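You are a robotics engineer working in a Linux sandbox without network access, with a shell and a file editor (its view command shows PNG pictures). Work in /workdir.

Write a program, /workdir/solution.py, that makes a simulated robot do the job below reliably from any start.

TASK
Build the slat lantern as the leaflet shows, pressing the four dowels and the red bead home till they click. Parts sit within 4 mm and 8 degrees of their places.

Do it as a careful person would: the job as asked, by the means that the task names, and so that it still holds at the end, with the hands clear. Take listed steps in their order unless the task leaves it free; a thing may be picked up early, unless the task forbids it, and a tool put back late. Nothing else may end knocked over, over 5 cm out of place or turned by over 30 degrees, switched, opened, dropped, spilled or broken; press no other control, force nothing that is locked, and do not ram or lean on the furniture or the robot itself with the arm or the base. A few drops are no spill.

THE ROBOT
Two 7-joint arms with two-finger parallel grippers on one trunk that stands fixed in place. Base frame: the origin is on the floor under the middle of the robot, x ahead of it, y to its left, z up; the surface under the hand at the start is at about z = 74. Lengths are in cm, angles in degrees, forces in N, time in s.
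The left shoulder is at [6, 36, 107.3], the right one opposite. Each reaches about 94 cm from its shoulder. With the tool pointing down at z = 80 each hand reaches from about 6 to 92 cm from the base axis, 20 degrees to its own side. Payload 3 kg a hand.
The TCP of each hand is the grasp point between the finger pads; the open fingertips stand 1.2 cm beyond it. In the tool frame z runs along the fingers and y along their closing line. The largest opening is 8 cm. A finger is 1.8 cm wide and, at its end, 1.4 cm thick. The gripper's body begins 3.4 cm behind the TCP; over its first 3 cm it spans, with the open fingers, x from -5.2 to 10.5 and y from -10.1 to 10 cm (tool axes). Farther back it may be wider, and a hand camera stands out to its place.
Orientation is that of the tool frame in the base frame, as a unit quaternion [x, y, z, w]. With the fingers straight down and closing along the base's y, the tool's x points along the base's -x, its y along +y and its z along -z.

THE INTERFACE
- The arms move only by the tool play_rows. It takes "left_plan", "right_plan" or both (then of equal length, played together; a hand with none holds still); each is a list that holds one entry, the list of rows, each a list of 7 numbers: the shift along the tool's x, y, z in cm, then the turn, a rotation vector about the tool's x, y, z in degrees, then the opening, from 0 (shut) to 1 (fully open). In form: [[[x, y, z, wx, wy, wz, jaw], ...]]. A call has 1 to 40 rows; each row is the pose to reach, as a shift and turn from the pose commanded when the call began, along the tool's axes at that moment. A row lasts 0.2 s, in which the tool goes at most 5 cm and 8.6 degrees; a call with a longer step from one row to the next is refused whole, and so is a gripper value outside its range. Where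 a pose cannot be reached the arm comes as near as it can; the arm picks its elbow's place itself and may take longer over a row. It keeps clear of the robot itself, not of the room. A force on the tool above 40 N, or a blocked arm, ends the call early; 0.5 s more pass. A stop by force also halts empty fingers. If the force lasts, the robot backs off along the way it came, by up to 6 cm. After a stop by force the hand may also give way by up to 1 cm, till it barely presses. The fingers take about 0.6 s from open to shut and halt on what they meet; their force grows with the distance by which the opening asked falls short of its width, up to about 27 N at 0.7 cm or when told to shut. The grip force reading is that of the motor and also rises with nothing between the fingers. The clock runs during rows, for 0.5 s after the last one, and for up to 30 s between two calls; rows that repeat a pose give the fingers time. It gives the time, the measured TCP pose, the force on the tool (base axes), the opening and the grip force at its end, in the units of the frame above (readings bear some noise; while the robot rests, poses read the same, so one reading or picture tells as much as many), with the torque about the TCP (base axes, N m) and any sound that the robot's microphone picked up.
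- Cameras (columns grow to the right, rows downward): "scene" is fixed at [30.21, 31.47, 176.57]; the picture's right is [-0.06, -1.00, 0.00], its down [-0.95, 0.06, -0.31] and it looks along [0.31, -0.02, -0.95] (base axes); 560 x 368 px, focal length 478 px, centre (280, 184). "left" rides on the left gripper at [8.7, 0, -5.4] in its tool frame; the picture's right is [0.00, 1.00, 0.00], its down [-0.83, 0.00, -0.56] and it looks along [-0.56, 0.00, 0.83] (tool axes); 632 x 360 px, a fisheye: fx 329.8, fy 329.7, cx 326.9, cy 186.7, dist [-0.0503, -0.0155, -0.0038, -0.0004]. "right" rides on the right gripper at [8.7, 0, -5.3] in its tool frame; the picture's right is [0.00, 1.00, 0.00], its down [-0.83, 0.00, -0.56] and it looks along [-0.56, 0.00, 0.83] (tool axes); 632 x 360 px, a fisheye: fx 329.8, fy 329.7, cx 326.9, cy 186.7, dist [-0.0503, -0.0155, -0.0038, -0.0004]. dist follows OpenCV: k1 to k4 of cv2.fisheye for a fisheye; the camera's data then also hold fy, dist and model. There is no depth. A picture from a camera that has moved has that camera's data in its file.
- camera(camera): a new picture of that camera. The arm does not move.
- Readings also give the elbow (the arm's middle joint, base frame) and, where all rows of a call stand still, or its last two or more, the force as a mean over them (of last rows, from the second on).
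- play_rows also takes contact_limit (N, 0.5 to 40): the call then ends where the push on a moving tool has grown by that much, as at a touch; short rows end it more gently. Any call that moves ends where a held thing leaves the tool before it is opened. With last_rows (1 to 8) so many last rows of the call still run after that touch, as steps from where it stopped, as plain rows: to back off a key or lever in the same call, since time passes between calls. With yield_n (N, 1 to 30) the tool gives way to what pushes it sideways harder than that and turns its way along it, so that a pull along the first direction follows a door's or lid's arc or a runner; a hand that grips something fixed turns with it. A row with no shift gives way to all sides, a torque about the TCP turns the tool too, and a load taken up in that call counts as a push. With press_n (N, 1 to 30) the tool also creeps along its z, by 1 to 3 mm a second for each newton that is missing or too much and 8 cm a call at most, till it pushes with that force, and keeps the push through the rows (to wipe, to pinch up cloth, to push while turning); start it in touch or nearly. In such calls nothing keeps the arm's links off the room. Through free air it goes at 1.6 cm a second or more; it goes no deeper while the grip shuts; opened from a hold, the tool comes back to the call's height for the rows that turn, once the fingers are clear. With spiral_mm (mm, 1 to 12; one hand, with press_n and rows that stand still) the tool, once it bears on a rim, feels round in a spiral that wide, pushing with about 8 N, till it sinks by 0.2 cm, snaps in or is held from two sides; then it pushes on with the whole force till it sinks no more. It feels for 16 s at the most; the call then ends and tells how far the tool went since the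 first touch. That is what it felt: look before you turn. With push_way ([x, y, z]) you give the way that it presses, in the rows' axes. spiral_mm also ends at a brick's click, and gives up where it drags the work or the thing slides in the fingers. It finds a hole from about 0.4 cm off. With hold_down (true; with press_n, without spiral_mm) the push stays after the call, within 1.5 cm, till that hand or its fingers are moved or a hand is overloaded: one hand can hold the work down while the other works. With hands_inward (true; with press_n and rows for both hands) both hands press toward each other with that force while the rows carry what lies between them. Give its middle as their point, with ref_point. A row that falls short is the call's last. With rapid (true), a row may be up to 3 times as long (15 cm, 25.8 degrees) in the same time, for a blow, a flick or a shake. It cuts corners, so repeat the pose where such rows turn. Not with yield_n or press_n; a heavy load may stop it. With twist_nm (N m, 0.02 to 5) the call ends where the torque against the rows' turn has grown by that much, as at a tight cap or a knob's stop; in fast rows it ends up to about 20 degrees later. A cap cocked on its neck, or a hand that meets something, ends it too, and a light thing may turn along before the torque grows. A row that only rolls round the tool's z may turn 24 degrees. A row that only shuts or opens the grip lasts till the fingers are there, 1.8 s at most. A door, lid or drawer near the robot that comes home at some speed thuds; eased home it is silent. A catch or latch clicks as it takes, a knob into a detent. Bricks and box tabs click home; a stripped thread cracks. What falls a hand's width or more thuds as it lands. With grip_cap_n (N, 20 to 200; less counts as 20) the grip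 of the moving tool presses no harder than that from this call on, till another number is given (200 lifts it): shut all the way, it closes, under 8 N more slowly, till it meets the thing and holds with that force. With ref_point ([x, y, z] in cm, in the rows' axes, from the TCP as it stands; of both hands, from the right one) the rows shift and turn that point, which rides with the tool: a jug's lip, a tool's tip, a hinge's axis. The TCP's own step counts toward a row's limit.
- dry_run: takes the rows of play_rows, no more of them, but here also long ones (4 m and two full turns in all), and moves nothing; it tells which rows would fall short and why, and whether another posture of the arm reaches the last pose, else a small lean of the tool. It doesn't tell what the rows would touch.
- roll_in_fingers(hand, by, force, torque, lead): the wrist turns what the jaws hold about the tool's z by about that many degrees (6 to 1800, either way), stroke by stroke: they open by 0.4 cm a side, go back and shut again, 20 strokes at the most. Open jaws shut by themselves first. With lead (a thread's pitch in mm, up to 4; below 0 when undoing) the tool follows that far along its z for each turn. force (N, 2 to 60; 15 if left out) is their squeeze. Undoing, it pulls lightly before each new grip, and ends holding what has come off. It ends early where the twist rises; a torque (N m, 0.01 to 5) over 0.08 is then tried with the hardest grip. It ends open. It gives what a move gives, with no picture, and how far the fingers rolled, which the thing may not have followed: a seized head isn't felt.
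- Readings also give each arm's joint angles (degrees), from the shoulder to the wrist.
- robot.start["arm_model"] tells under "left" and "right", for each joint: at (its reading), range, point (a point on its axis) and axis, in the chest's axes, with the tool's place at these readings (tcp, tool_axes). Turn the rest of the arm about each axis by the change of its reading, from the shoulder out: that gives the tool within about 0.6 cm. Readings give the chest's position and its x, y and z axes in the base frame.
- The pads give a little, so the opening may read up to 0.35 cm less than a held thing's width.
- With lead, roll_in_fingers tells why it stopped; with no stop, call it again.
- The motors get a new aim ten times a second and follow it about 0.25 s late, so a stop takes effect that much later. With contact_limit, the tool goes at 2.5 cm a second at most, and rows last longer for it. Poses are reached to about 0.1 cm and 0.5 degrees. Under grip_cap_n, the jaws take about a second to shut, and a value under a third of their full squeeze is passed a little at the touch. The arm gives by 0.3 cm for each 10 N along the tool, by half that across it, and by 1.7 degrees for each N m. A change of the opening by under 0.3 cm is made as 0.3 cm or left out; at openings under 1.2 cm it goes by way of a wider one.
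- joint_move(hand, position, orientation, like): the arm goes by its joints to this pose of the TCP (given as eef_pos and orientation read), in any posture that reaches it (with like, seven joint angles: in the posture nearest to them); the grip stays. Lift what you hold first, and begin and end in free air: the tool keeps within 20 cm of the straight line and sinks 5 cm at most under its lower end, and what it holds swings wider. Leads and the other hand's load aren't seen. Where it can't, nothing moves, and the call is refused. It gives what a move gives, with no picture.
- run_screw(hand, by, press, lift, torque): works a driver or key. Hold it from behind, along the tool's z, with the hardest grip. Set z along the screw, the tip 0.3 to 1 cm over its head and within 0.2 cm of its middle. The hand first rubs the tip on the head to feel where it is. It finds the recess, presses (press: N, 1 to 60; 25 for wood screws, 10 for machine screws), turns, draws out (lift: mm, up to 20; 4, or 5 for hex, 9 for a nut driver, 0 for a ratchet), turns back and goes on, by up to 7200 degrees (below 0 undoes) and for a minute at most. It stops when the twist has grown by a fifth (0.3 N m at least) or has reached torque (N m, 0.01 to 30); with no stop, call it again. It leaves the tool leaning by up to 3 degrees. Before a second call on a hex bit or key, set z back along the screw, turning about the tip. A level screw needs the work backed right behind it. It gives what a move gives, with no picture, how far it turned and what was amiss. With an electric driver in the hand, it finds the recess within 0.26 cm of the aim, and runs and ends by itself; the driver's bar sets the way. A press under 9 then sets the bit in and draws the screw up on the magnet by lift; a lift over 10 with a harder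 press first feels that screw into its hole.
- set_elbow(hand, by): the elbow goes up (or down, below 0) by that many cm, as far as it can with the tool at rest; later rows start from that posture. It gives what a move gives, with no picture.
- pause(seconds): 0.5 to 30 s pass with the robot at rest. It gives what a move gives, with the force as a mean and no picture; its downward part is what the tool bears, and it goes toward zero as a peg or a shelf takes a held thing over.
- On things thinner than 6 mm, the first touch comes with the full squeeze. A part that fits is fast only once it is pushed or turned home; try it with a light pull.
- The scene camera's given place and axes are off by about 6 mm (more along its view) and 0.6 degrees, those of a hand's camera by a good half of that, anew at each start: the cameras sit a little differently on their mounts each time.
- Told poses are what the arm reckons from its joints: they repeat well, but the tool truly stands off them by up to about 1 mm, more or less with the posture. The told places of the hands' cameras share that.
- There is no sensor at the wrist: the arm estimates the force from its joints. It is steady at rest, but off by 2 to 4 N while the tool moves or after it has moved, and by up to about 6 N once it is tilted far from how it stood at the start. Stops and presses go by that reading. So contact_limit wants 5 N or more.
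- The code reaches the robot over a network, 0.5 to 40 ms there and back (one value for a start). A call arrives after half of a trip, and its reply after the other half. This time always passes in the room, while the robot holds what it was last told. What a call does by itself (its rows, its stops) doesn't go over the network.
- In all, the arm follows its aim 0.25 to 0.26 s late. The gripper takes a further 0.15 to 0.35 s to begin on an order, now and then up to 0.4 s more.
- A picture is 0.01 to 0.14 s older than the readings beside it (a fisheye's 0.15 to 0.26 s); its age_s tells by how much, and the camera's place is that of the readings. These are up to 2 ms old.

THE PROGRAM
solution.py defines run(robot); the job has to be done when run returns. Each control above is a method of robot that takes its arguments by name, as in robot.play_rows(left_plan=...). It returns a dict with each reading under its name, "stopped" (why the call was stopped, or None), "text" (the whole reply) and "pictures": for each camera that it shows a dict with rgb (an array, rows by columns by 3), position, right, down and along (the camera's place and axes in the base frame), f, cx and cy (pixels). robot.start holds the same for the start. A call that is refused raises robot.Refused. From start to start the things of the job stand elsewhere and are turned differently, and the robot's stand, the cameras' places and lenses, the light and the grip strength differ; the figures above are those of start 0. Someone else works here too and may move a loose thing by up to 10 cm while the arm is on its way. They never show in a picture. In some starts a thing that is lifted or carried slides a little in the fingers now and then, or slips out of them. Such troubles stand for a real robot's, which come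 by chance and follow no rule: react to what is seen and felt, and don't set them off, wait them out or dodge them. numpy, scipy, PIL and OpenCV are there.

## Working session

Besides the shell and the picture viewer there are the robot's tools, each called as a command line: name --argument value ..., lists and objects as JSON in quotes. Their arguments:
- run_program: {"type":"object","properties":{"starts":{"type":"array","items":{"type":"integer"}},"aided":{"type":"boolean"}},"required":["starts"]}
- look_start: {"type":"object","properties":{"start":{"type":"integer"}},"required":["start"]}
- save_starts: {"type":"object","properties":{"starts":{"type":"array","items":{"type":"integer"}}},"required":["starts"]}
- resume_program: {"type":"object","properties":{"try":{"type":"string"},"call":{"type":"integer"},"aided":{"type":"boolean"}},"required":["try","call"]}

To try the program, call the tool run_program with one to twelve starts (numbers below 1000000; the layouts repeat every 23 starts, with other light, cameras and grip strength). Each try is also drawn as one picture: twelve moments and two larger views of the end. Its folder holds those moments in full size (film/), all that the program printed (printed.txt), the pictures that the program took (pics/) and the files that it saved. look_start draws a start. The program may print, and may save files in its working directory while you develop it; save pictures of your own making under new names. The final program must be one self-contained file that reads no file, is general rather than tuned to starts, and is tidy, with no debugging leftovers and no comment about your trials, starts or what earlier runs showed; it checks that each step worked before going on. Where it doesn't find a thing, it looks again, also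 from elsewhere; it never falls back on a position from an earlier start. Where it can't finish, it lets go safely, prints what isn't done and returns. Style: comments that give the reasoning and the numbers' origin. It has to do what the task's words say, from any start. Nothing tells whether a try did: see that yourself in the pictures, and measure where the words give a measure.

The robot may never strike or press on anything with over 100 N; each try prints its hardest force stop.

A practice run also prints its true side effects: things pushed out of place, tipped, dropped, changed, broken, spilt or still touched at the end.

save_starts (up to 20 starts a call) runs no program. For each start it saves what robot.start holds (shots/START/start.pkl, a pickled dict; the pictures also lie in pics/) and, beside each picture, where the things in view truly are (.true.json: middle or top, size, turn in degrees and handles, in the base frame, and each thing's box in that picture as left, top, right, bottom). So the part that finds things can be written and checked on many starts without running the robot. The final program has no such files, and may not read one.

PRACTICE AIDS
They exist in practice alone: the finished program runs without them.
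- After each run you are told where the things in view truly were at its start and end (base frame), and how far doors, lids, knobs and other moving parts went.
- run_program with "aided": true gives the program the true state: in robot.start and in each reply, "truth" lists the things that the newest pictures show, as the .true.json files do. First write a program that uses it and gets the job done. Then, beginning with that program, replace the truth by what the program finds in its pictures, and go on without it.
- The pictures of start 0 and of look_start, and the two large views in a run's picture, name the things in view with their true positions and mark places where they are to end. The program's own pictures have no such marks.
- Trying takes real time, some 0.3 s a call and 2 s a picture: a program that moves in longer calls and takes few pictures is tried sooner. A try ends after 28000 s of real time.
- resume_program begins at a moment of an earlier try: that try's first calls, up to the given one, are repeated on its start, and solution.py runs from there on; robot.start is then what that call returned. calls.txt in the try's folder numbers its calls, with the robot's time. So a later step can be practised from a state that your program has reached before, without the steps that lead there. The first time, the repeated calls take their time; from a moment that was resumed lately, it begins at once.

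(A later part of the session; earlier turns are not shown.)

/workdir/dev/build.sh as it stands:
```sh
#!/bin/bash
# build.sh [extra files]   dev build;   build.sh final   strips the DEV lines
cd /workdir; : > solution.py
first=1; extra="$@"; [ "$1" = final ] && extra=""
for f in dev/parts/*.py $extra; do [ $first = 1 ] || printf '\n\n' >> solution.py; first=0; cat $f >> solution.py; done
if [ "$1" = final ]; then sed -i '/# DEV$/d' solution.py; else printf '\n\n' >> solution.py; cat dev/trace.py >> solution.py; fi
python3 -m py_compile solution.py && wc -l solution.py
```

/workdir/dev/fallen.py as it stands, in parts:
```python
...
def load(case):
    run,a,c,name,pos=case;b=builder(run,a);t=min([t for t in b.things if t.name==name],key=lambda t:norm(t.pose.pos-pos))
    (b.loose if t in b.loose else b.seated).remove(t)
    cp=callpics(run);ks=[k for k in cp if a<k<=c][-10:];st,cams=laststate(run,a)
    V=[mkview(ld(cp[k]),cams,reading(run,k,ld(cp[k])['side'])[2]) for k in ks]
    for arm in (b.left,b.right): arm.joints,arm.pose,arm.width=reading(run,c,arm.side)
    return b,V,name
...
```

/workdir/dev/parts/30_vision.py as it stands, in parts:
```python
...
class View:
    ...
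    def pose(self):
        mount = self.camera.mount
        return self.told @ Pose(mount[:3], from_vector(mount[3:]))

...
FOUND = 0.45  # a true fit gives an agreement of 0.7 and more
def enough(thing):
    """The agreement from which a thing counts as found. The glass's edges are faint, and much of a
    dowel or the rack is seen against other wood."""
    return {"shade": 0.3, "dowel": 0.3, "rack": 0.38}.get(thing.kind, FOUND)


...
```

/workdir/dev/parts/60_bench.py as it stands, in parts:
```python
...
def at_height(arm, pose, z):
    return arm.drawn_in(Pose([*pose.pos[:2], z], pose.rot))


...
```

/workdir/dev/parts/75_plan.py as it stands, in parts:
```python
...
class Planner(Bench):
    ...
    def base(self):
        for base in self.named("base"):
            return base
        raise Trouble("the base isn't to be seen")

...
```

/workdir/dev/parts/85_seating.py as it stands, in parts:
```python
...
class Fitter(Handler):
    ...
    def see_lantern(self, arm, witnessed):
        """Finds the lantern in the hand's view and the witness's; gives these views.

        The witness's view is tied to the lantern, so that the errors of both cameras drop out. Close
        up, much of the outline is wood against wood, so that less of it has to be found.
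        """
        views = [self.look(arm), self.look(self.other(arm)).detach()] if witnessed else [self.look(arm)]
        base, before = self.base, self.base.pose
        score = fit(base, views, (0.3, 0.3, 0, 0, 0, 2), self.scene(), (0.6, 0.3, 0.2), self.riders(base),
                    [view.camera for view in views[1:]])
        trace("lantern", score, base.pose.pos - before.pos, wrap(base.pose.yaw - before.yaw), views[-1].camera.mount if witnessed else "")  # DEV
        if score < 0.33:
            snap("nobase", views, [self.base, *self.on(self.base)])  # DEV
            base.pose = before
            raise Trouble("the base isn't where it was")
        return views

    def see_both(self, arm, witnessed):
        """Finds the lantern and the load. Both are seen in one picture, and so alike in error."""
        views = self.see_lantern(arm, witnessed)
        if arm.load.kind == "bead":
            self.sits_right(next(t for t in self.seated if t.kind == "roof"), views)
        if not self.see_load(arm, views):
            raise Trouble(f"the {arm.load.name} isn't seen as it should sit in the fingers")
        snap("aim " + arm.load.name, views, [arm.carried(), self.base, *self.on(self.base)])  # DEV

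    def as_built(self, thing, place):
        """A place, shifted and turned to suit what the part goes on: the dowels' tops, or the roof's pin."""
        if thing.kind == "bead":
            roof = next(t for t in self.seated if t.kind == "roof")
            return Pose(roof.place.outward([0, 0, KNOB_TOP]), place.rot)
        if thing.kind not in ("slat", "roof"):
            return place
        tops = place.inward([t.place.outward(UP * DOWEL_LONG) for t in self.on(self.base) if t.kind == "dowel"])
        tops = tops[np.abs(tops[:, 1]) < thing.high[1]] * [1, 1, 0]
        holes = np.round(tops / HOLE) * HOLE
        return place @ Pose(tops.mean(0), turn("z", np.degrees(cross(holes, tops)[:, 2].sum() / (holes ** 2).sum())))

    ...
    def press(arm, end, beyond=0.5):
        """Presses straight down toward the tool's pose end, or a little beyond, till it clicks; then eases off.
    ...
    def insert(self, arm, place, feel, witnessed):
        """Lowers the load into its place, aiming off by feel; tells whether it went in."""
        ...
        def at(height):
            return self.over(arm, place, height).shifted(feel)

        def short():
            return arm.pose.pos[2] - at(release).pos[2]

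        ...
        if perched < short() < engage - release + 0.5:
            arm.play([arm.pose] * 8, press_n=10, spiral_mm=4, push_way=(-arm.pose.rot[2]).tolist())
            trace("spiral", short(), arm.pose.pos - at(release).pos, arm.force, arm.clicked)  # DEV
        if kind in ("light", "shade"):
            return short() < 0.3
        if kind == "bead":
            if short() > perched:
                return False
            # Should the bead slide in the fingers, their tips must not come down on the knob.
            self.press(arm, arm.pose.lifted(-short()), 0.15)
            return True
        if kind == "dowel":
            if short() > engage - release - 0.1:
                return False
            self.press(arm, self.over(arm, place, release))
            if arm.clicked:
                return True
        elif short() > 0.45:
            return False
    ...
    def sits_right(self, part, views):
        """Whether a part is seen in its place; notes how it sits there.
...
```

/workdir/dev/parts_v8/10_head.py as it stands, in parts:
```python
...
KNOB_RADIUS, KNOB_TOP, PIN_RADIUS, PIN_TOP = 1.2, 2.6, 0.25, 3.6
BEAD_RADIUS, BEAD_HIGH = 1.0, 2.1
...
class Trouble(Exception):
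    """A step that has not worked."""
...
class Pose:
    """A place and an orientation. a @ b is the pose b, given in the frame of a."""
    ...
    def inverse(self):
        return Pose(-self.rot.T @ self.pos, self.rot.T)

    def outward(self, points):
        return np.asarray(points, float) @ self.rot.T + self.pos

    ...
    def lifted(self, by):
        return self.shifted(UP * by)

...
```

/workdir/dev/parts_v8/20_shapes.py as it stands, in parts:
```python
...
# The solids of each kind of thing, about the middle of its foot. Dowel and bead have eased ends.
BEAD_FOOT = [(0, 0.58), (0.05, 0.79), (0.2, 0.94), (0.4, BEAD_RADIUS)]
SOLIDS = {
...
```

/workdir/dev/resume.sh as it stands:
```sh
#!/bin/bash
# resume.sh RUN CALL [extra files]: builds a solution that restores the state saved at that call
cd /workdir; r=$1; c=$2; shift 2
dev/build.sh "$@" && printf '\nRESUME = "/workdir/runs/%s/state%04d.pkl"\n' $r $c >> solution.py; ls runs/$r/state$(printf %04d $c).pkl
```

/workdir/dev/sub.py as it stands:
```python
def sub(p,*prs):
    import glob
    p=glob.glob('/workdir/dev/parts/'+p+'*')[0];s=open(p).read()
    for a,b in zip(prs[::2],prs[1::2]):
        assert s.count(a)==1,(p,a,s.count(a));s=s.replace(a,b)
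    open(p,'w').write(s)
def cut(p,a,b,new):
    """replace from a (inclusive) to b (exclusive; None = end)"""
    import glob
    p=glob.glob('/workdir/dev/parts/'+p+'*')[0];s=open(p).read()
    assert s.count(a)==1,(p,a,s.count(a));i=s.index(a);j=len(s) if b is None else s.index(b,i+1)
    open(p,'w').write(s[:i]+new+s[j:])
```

View /workdir/v/a.png

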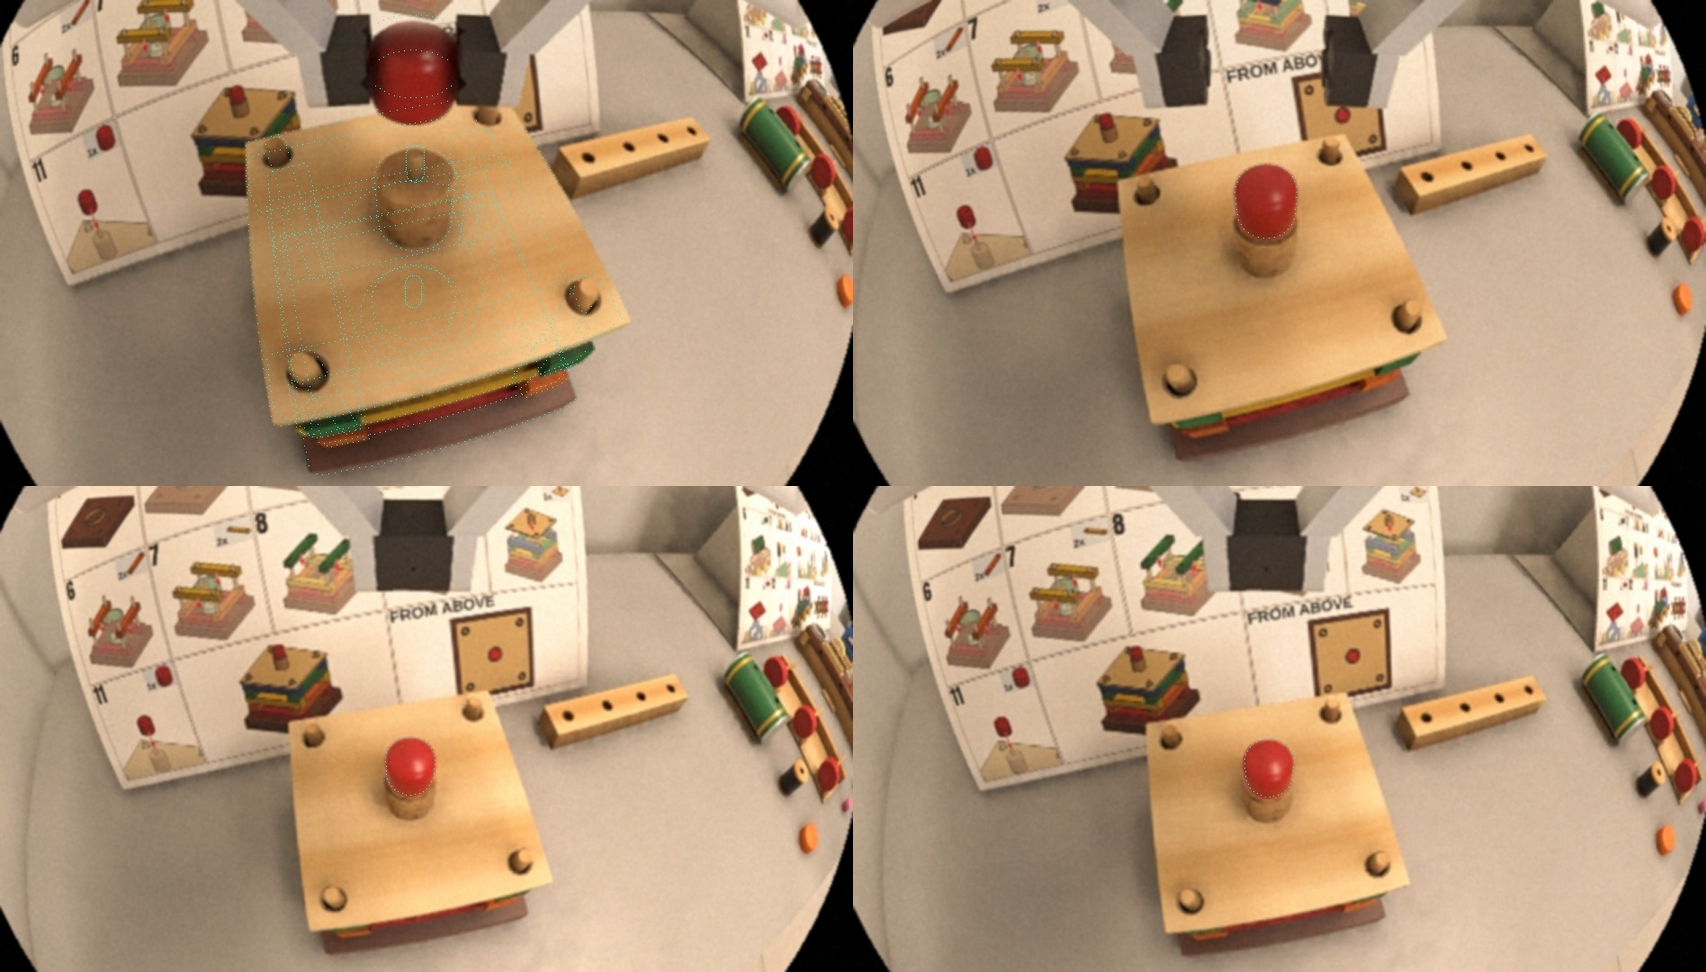

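```bash
cd /workdir/dev && cat > /tmp/e5.py <<'EOF'
import sys; sys.path.insert(0,'/workdir/dev')
from sub import *
sub('30','''    dowel or the rack is seen against other wood."""
    return {"shade": 0.3, "dowel": 0.3, "rack": 0.38}.get(thing.kind, FOUND)
''','''    dowel, the rack or the lantern is seen against other wood."""
    return {"shade": 0.3, "dowel": 0.3, "rack": 0.38, "base": 0.33}.get(thing.kind, FOUND)
''')
sub('85','''        The witness's view is tied to the lantern, so that the errors of both cameras drop out. Close
        up, much of the outline is wood against wood, so that less of it has to be found.
''','''        The witness's view is tied to the lantern, so that the errors of both cameras drop out.
''','''        if score < 0.33:
''','''        if score < enough(base):
''','''            raise Trouble("the base isn't where it was")
        return views
''','''            raise Trouble("the base isn't where it was")
        for roof in self.roofs():  # it has play, and shifts as the bead is put on
            self.sits_right(roof, views)
        return views

    def roofs(self):
        return [t for t in self.seated if t.kind == "roof"]
''','''        if arm.load.kind == "bead":
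            self.sits_right(next(t for t in self.seated if t.kind == "roof"), views)
''','','''            roof = next(t for t in self.seated if t.kind == "roof")
            return Pose(roof.place.outward([0, 0, KNOB_TOP]), place.rot)
''','''            return Pose(self.roofs()[0].place.outward([0, 0, KNOB_TOP]), place.rot)
''','''            # Should the bead slide in the fingers, their tips must not come down on the knob.
            self.press(arm, arm.pose.lifted(-short()), 0.15)
''','''            # It is pressed over the base's middle, which centres the roof as well. Should it slide in
            # the fingers, their tips must not come down on the knob.
            middle = self.base.pose @ place @ arm.load.pose.inverse()
            self.press(arm, at_height(arm, middle, at(release).pos[2]), 0.15)
''')
EOF
python3 /tmp/e5.py; cd ..; ls runs/031_start146/ | grep -v "^s0\|state"; dev/resume.sh 031_start146 415; grep -c "\] spiral" runs/03[01]*/trace.txt | tr '\n' ' '; for r in runs/03[01]* runs/029*; do grep -A3 "load bead" $r/trace.txt | grep "spiral" | cut -c1-80; done
```

```text
calls.txt
film
film.png
pics
printed.txt
replies.txt
solution.py
trace.txt
2747 solution.py
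runs/031_start146/state0415.pkl
runs/030_start127/trace.txt:1 runs/030_start128/trace.txt:0 runs/030_start129/trace.txt:1 runs/030_start130/trace.txt:1 runs/030_start131/trace.txt:1 runs/030_start132/trace.txt:1 runs/030_start133/trace.txt:1 runs/030_start134/trace.txt:0 runs/030_start135/trace.txt:1 runs/030_start136/trace.txt:0 runs/030_start137/trace.txt:0 runs/030_start138/trace.txt:0 runs/031_start139/trace.txt:0 runs/031_start140/trace.txt:1 runs/031_start141/trace.txt:0 runs/031_start142/trace.txt:0 runs/031_start143/trace.txt:1 runs/031_start144/trace.txt:0 runs/031_start145/trace.txt:0 runs/031_start146/trace.txt:1 runs/031_start147/trace.txt:1 runs/031_start148/trace.txt:0 runs/031_start149/trace.txt:1 runs/031_start150/trace.txt:0 [401] spiral 0.14 [ 0.   -0.02  0.14] [-2.2 -1.4  1.7] False
[376] spiral 0.16 [-0.05  0.06  0.16] [-0.9  1.3  0.3] False
[369] spiral 0.02 [-0.14 -0.03  0.02] [0.4 1.2 0. ] True
[397] spiral 0.13 [-0.04 -0.04  0.13] [0.  0.6 1.4] False
[461] spiral -0.10 [-0.18  0.25 -0.1 ] [-2.7 -8.6 12.9] False
[430] spiral 0.17 [-0.11 -0.05  0.17] [-1.3  1.5  3.5] False
[397] spiral 0.02 [ 0.19 -0.11  0.02] [0.7 0.3 1.7] True
[410] spiral 0.00 [-0.08 -0.01  0.  ] [0.8 1.7 1.5] True
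[427] spiral 0.04 [-0.55  0.16  0.04] [ 6.3 -1.3  9.2] False
[472] spiral -0.03 [-0.15  0.28 -0.03] [-3.8 -1.6  9.5] False
[445] spiral 0.14 [-0.12 -0.18  0.14] [-0.9 -0.9  0.2] False
[395] spiral 0.15 [-0.01 -0.01  0.15] [ 0.3 -0.6  3.3] False
[399] spiral 0.06 [-0.08 -0.08  0.06] [1.2 0.4 2.1] True
[489] spiral -0.01 [ 0.01  0.07 -0.01] [-0.3 -0.4 -1.1] True
```

resume_program --try "031_start146" --call 415

```text
start 146: the program ran to its end; ended at 912 s after 21 calls; force stops 0; side effects: none; picture: runs/032_start146/film.png
truly, at the start (base frame, cm): lantern base middle [73.2, 14.2, 75.5], turned -95.0 degrees; battery tea light middle [69.7, -5.2, 75.7], turned -117.0 degrees; cut bottle shade middle [60.0, 13.3, 77.3], turned 110.0 degrees; red slat middle [62.0, 43.0, 74.7], turned -7.0 degrees; red slat middle [81.3, 47.0, 74.7], turned 2.0 degrees; orange slat middle [63.1, 25.3, 74.7], turned 18.0 degrees; orange slat middle [75.0, 31.5, 74.7], turned -6.0 degrees; yellow slat middle [65.7, 48.5, 74.7], turned 5.0 degrees; yellow slat middle [74.9, 37.0, 74.7], turned 3.0 degrees; green slat middle [60.7, 38.0, 74.7], turned -2.0 degrees; green slat middle [75.2, 41.9, 74.7], turned -3.0 degrees; blue slat middle [60.7, 31.0, 74.7], turned 4.0 degrees; blue slat middle [75.9, 27.0, 74.7], turned 4.0 degrees; lantern roof middle [59.5, -11.6, 75.8], turned -93.0 degrees; dowel middle [79.5, -0.5, 79.5], turned 180.0 degrees; dowel middle [79.5, -4.5, 79.5], turned 180.0 degrees
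truly, at the end (base frame, cm): lantern base middle [73.1, 14.3, 75.5], turned -95.0 degrees; cut bottle shade middle [73.1, 14.3, 79.7], turned 113.0 degrees; red slat middle [77.4, 13.8, 77.1], turned -95.0 degrees; red slat middle [68.8, 14.6, 77.1], turned -95.0 degrees; orange slat middle [73.5, 18.5, 78.6], turned -5.0 degrees; orange slat middle [72.7, 10.0, 78.6], turned -6.0 degrees; yellow slat middle [68.9, 14.7, 80.1], turned -95.0 degrees; yellow slat middle [77.4, 13.8, 80.1], turned -95.0 degrees; green slat middle [72.8, 10.0, 81.6], turned -5.0 degrees; green slat middle [73.5, 18.4, 81.6], turned -5.0 degrees; blue slat middle [77.3, 13.9, 83.1], turned -95.0 degrees; blue slat middle [68.9, 14.6, 83.1], turned -95.0 degrees; lantern roof middle [73.2, 14.1, 85.7], turned -95.0 degrees; dowel middle [69.2, 18.9, 80.1], turned -174.0 degrees; dowel middle [68.5, 10.3, 80.1], turned -155.0 degrees; dowel middle [77.8, 18.2, 80.1], turned -156.0 degrees
The lantern is built.
```

```bash
cd /workdir && cut -c1-200 runs/032_start146/trace.txt; for r in runs/03[01]* runs/029*; do grep -A4 "load bead" $r/trace.txt | grep "\] aim \|\] lower\|spiral" | sed -E 's/stopped in.*got//' | cut -c1-40 | tr '\n' ' '; grep "load bead" $r/trace.txt | head -1 | cut -c1-45;  done
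```

```text
[415] ===== bead : build bead left [58.79  2.16 74.  ] 0 0 3.50 (0.00,0.00,12.50 r[  -0.   -0. -105.])
[418] travel left 2 None [58.73  2.2  82.14] [ 20.   34.9  13.  109.2 -12.2  37.6   7.9] [ 28.49  25.79 128.59]
[419] refit bead 0.97 [-0.02  0.07  0.  ] 0.00
[420] down None [ 0.02 -0.01  0.  ] [1.3 0.4 1.3] [ 21.8  42.8  10.7 107.  -14.4  31.5   9.4]
[421] gripped bead 2.03 [ 2.4 -0.1  1.5] (0.03,0.00,1.65 r[   0. -180.    0.])
[422] lifted None 2.03 [ 2.3  0.2 -0.7]
[423] travel left 11 None [73.22 14.17 90.9 ] [10.3 38.1  9.5 87.8 -7.2 54.7  2.2] [ 31.22  30.01 127.09]
[424] lantern 0.69 [-0.06 -0.04  0.  ] -0.18 
[424] sits roof 0.79 [ 0.01 -0.01 -0.03] (-0.02,-0.02,9.95 r[-0.2  0.1  0.3]) top [-0.01 -0.01 13.55]
[424] load bead 0.92 (-0.04,0.02,0.00 r[0. 0. 0.])
[424] aim [ 0.04 -0.06 -0.1 ] [-0.02 -0.04 -0.04] [10.3 38.1  9.5 87.8 -7.2 54.7  2.2]
[426] lower stopped in row 9 (left hand): the force on the tool changed by as much as was asked; the commanded pose now lies on the row's line, as far along as the tool got [ 0.06 -0.    0.43] [ 2.5 -
[427] press None False [ 0.03 -0.02  0.11] [-0.16 -0.28  0.04] [ 2.8 -0.1  7.8] 2.03
[428] press None False [ 0.03 -0.03  0.1 ] [-0.18 -0.39  0.04] [ 1.9  0.6 11.2] 2.03
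[429] press None False [ 0.06 -0.02  0.09] [0.37 0.1  0.04] [-0.2  0.1 12.9] 2.03
[430] press None False [ 0.06 -0.   -0.08] [-0.32  0.1   0.04] [ 1.7 -0.8 16. ] 2.03
[431] press None True [-0.04  0.01 -0.34] [0.15 0.14 0.15] [ 3.1  0.3 16.1] 2.00
[432] eased [-0.04  0.01 -0.33] [2.3 1.  4.1]
[435] lantern 0.69 [ 0.03 -0.04  0.  ] -0.39 
[435] sits roof 0.81 [ 0.02  0.   -0.  ] (-0.02,-0.04,9.95 r[-0.1  0.2  0.3]) top [-0.   -0.03 13.55]
[435] sits bead 0.93 [ 0.04 -0.02  0.  ] (-0.02,-0.04,12.50 r[  -0.   -0. -105.]) top [-0.02 -0.04 14.6 ]
[398] aim [ 0.04 -0.08 -0.06] [-0.01  0. [400] lower  [ 0.04 -0.    1.12] [-1.2 - [401] spiral 0.14 [ 0.   -0.02  0.14] [- [398] load bead 0.59 (-0.09,0.14,0.00 r[0. 0.
[373] aim [-0.06  0.09 -0.1 ] [-0.06 -0. [375] lower  [0.01 0.04 1.15] [ 2.3  0.1 [376] spiral 0.16 [-0.05  0.06  0.16] [- [373] load bead 0.75 (-0.07,-0.05,0.00 r[0. 0
[366] aim [ 0.02 -0.01  0.1 ] [-0.02 -0. [368] lower  [ 0.   -0.01  1.13] [-1.4 - [369] spiral 0.02 [-0.14 -0.03  0.02] [0 [366] load bead 1.00 (-0.10,0.02,0.00 r[0. 0.
[436] aim [-0.19  0.07  0.11] [-0.16 -0. [438] lower  [ 0.01 -0.    0.35] [ 0.7 - [436] load bead 0.00 (-0.10,0.05,0.00 r[0. 0.
[394] aim [ 0.05 -0.    0.01] [-0.01 -0. [396] lower  [0.03 0.   1.11] [ 1.4 -0.8 [397] spiral 0.13 [-0.04 -0.04  0.13] [0 [394] load bead 0.92 (-0.08,-0.06,0.00 r[0. 0
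[458] aim [ 0.2  -0.14  0.11] [ 0.36  0. [460] lower  [0.03 0.01 1.11] [-1.7 -2.1 [461] spiral -0.10 [-0.18  0.25 -0.1 ] [ [458] load bead 1.00 (-0.07,0.01,-0.00 r[0. 0
[442] lower  [ 0.04 -0.05  0.41] [0.1 1. [477] aim [ 0.05 -0.04 -0.03] [0.04 0.16 [479] lower None [0.03 0.04 0.43] [-0.4  [437] load bead 0.00 (0.00,0.00,0.00 r[0. 0. 
[427] aim [ 0.04  0.05 -0.13] [ 0.26  0. [429] lower  [0.   0.01 1.21] [0.2 0.8 2 [430] spiral 0.17 [-0.11 -0.05  0.17] [- [427] load bead 0.87 (-0.06,-0.11,-0.00 r[0. 
[437] aim [-0.01 -0.06 -0.04] [-0.07  0. [439] lower  [-0.02  0.04  0.44] [-0.9 - [437] load bead 0.92 (-0.03,-0.02,0.00 r[0. 0
[557] aim [0.1  0.11 0.03] [-0.2   0.    [559] lower  [ 0.03 -0.02  1.09] [ 1.3 - [557] load bead 0.85 (-0.07,0.01,0.00 r[0. 0.
[439] aim [-0.02  0.06  0.09] [-0.41  0. [441] lower  [-0.03 -0.    0.42] [ 1.2 - [439] load bead 1.00 (-0.05,-0.07,0.00 r[0. 0
[394] aim [-0.18 -0.08 -0.  ] [ 0.1  -0. [396] lower  [-0.01 -0.04  1.12] [ 1.  - [397] spiral 0.02 [ 0.19 -0.11  0.02] [0 [394] load bead 0.76 (0.00,0.14,0.00 r[0. 0. 
[407] aim [ 0.04 -0.09 -0.01] [ 0.16  0. [409] lower  [-0.04  0.03  0.44] [ 0.  - [407] load bead 1.00 (0.02,0.10,0.00 r[0. 0. 
[430] aim [-0.02  0.04  0.03] [ 0.21 -0. [432] lower  [-0.03 -0.01  0.91] [ 1.4   [430] load bead 1.00 (0.01,0.01,-0.00 r[0. 0.
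[407] aim [ 0.    0.06 -0.01] [ 0.18 -0. [409] lower  [-0.01 -0.03  1.14] [1.2 1. [410] spiral 0.00 [-0.08 -0.01  0.  ] [0 [407] load bead 1.00 (-0.03,-0.03,0.00 r[0. 0
[429] aim [ 0.02 -0.12  0.05] [0.13 0.   [431] lower  [ 0.01 -0.01  1.09] [-3.4 - [429] load bead 0.77 (-0.08,0.08,0.00 r[0. 0.
[384] aim [ 0.02  0.03 -0.04] [0.14 0.13 [386] lower  [0.   0.05 0.43] [4.1 0.4 2 [384] load bead 0.86 (-0.07,0.01,0.00 r[0. 0.
[424] aim [ 0.   -0.08 -0.06] [0.   0.07 [426] lower  [0.03 0.01 1.13] [2.5 0.2 1 [427] spiral 0.04 [-0.55  0.16  0.04] [  [424] load bead 0.83 (-0.08,0.00,0.00 r[0. 0.
[469] aim [ 0.06 -0.05 -0.04] [0.17 0.32 [471] lower  [ 0.01 -0.01  1.13] [-0.2   [472] spiral -0.03 [-0.15  0.28 -0.03] [ [469] load bead 0.85 (-0.09,0.02,0.00 r[0. 0.
[386] aim [0.03 0.08 0.13] [-0.32  0.05  [388] lower  [0.02 0.02 0.44] [0.5 0.1 2 [386] load bead 1.00 (-0.09,-0.00,0.00 r[0. 0
[442] aim [ 0.15  0.02 -0.01] [-0.02 -0. [444] lower  [ 0.05 -0.03  1.22] [-0.3 - [445] spiral 0.14 [-0.12 -0.18  0.14] [- [442] load bead 1.00 (-0.09,-0.02,0.00 r[0. 0
[416] aim [ 0.   -0.06  0.02] [-0.01 -0. [418] lower  [0.02 0.03 1.1 ] [0.1 0.5 1 [416] load bead 0.85 (-0.06,0.04,0.00 r[0. 0.
[491] aim [ 0.01 -0.11  0.05] [-0.22  0. [493] lower  [ 0.06 -0.03  0.36] [-1.3 - [491] load bead 0.53 (0.01,0.17,0.00 r[0. 0. 
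[407] aim [-0.02 -0.1   0.08] [-0.12  0. [409] lower  [-0.01 -0.03  0.46] [-0.3   [407] load bead 0.93 (-0.08,0.09,-0.00 r[0. 0
[373] aim [-0.13  0.02 -0.04] [-0.23  0. [375] lower  [-0.01  0.04  0.43] [-0.1   [373] load bead 0.92 (0.06,0.11,0.00 r[0. 0. 
[485] aim [ 0.01 -0.15 -0.05] [-0.06  0. [487] lower  [-0.02  0.01  0.97] [-0.2   [485] load bead 1.00 (-0.04,-0.00,-0.00 r[0. 
[392] aim [ 0.03 -0.12 -0.03] [ 0.07 -0. [394] lower  [-0.01  0.02  1.12] [-0.7   [395] spiral 0.15 [-0.01 -0.01  0.15] [  [392] load bead 1.00 (-0.09,0.02,-0.00 r[0. 0
[429] aim [-0.01 -0.08 -0.1 ] [-0.18  0. [431] lower None [0.03 0.02 0.39] [-1.7  [429] load bead 0.76 (-0.06,0.15,-0.00 r[0. 0
[394] aim [ 0.08 -0.    0.  ] [0.35 0.05 [396] lower  [-0.01  0.    0.43] [-0.3 - [394] load bead 0.92 (-0.09,-0.00,0.00 r[0. 0
[402] aim [ 0.14  0.   -0.09] [ 0.03  0. [404] lower  [-0.02  0.01  1.  ] [-1.3   [402] load bead 0.92 (-0.13,-0.01,-0.00 r[0. 
[396] aim [ 0.17 -0.2  -0.02] [0.03 0.13 [398] lower  [-0.04  0.04  1.11] [0.6 0. [399] spiral 0.06 [-0.08 -0.08  0.06] [1 [396] load bead 0.94 (-0.11,0.16,0.00 r[0. 0.
[486] aim [ 0.12 -0.13 -0.03] [-0.32  0. [488] lower  [0.03 0.04 1.11] [ 1.9  2.5 [489] spiral -0.01 [ 0.01  0.07 -0.01] [ [486] load bead 0.82 (-0.15,0.13,0.00 r[0. 0.
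```

```bash
cd /workdir/dev && python3 - <<'EOF'
from sub import *
sub('20','BEAD_FOOT = [(0, 0.58), (0.05, 0.79), (0.2, 0.94), (0.4, BEAD_RADIUS)]','BEAD_FOOT = [(0, 0.62), (0.03, 0.79), (0.09, 0.89), (0.2, 0.96), (0.4, BEAD_RADIUS)]')
EOF
cd ..; dev/build.sh; cp -r dev/parts dev/parts_v9
```

```text
2747 solution.py
```

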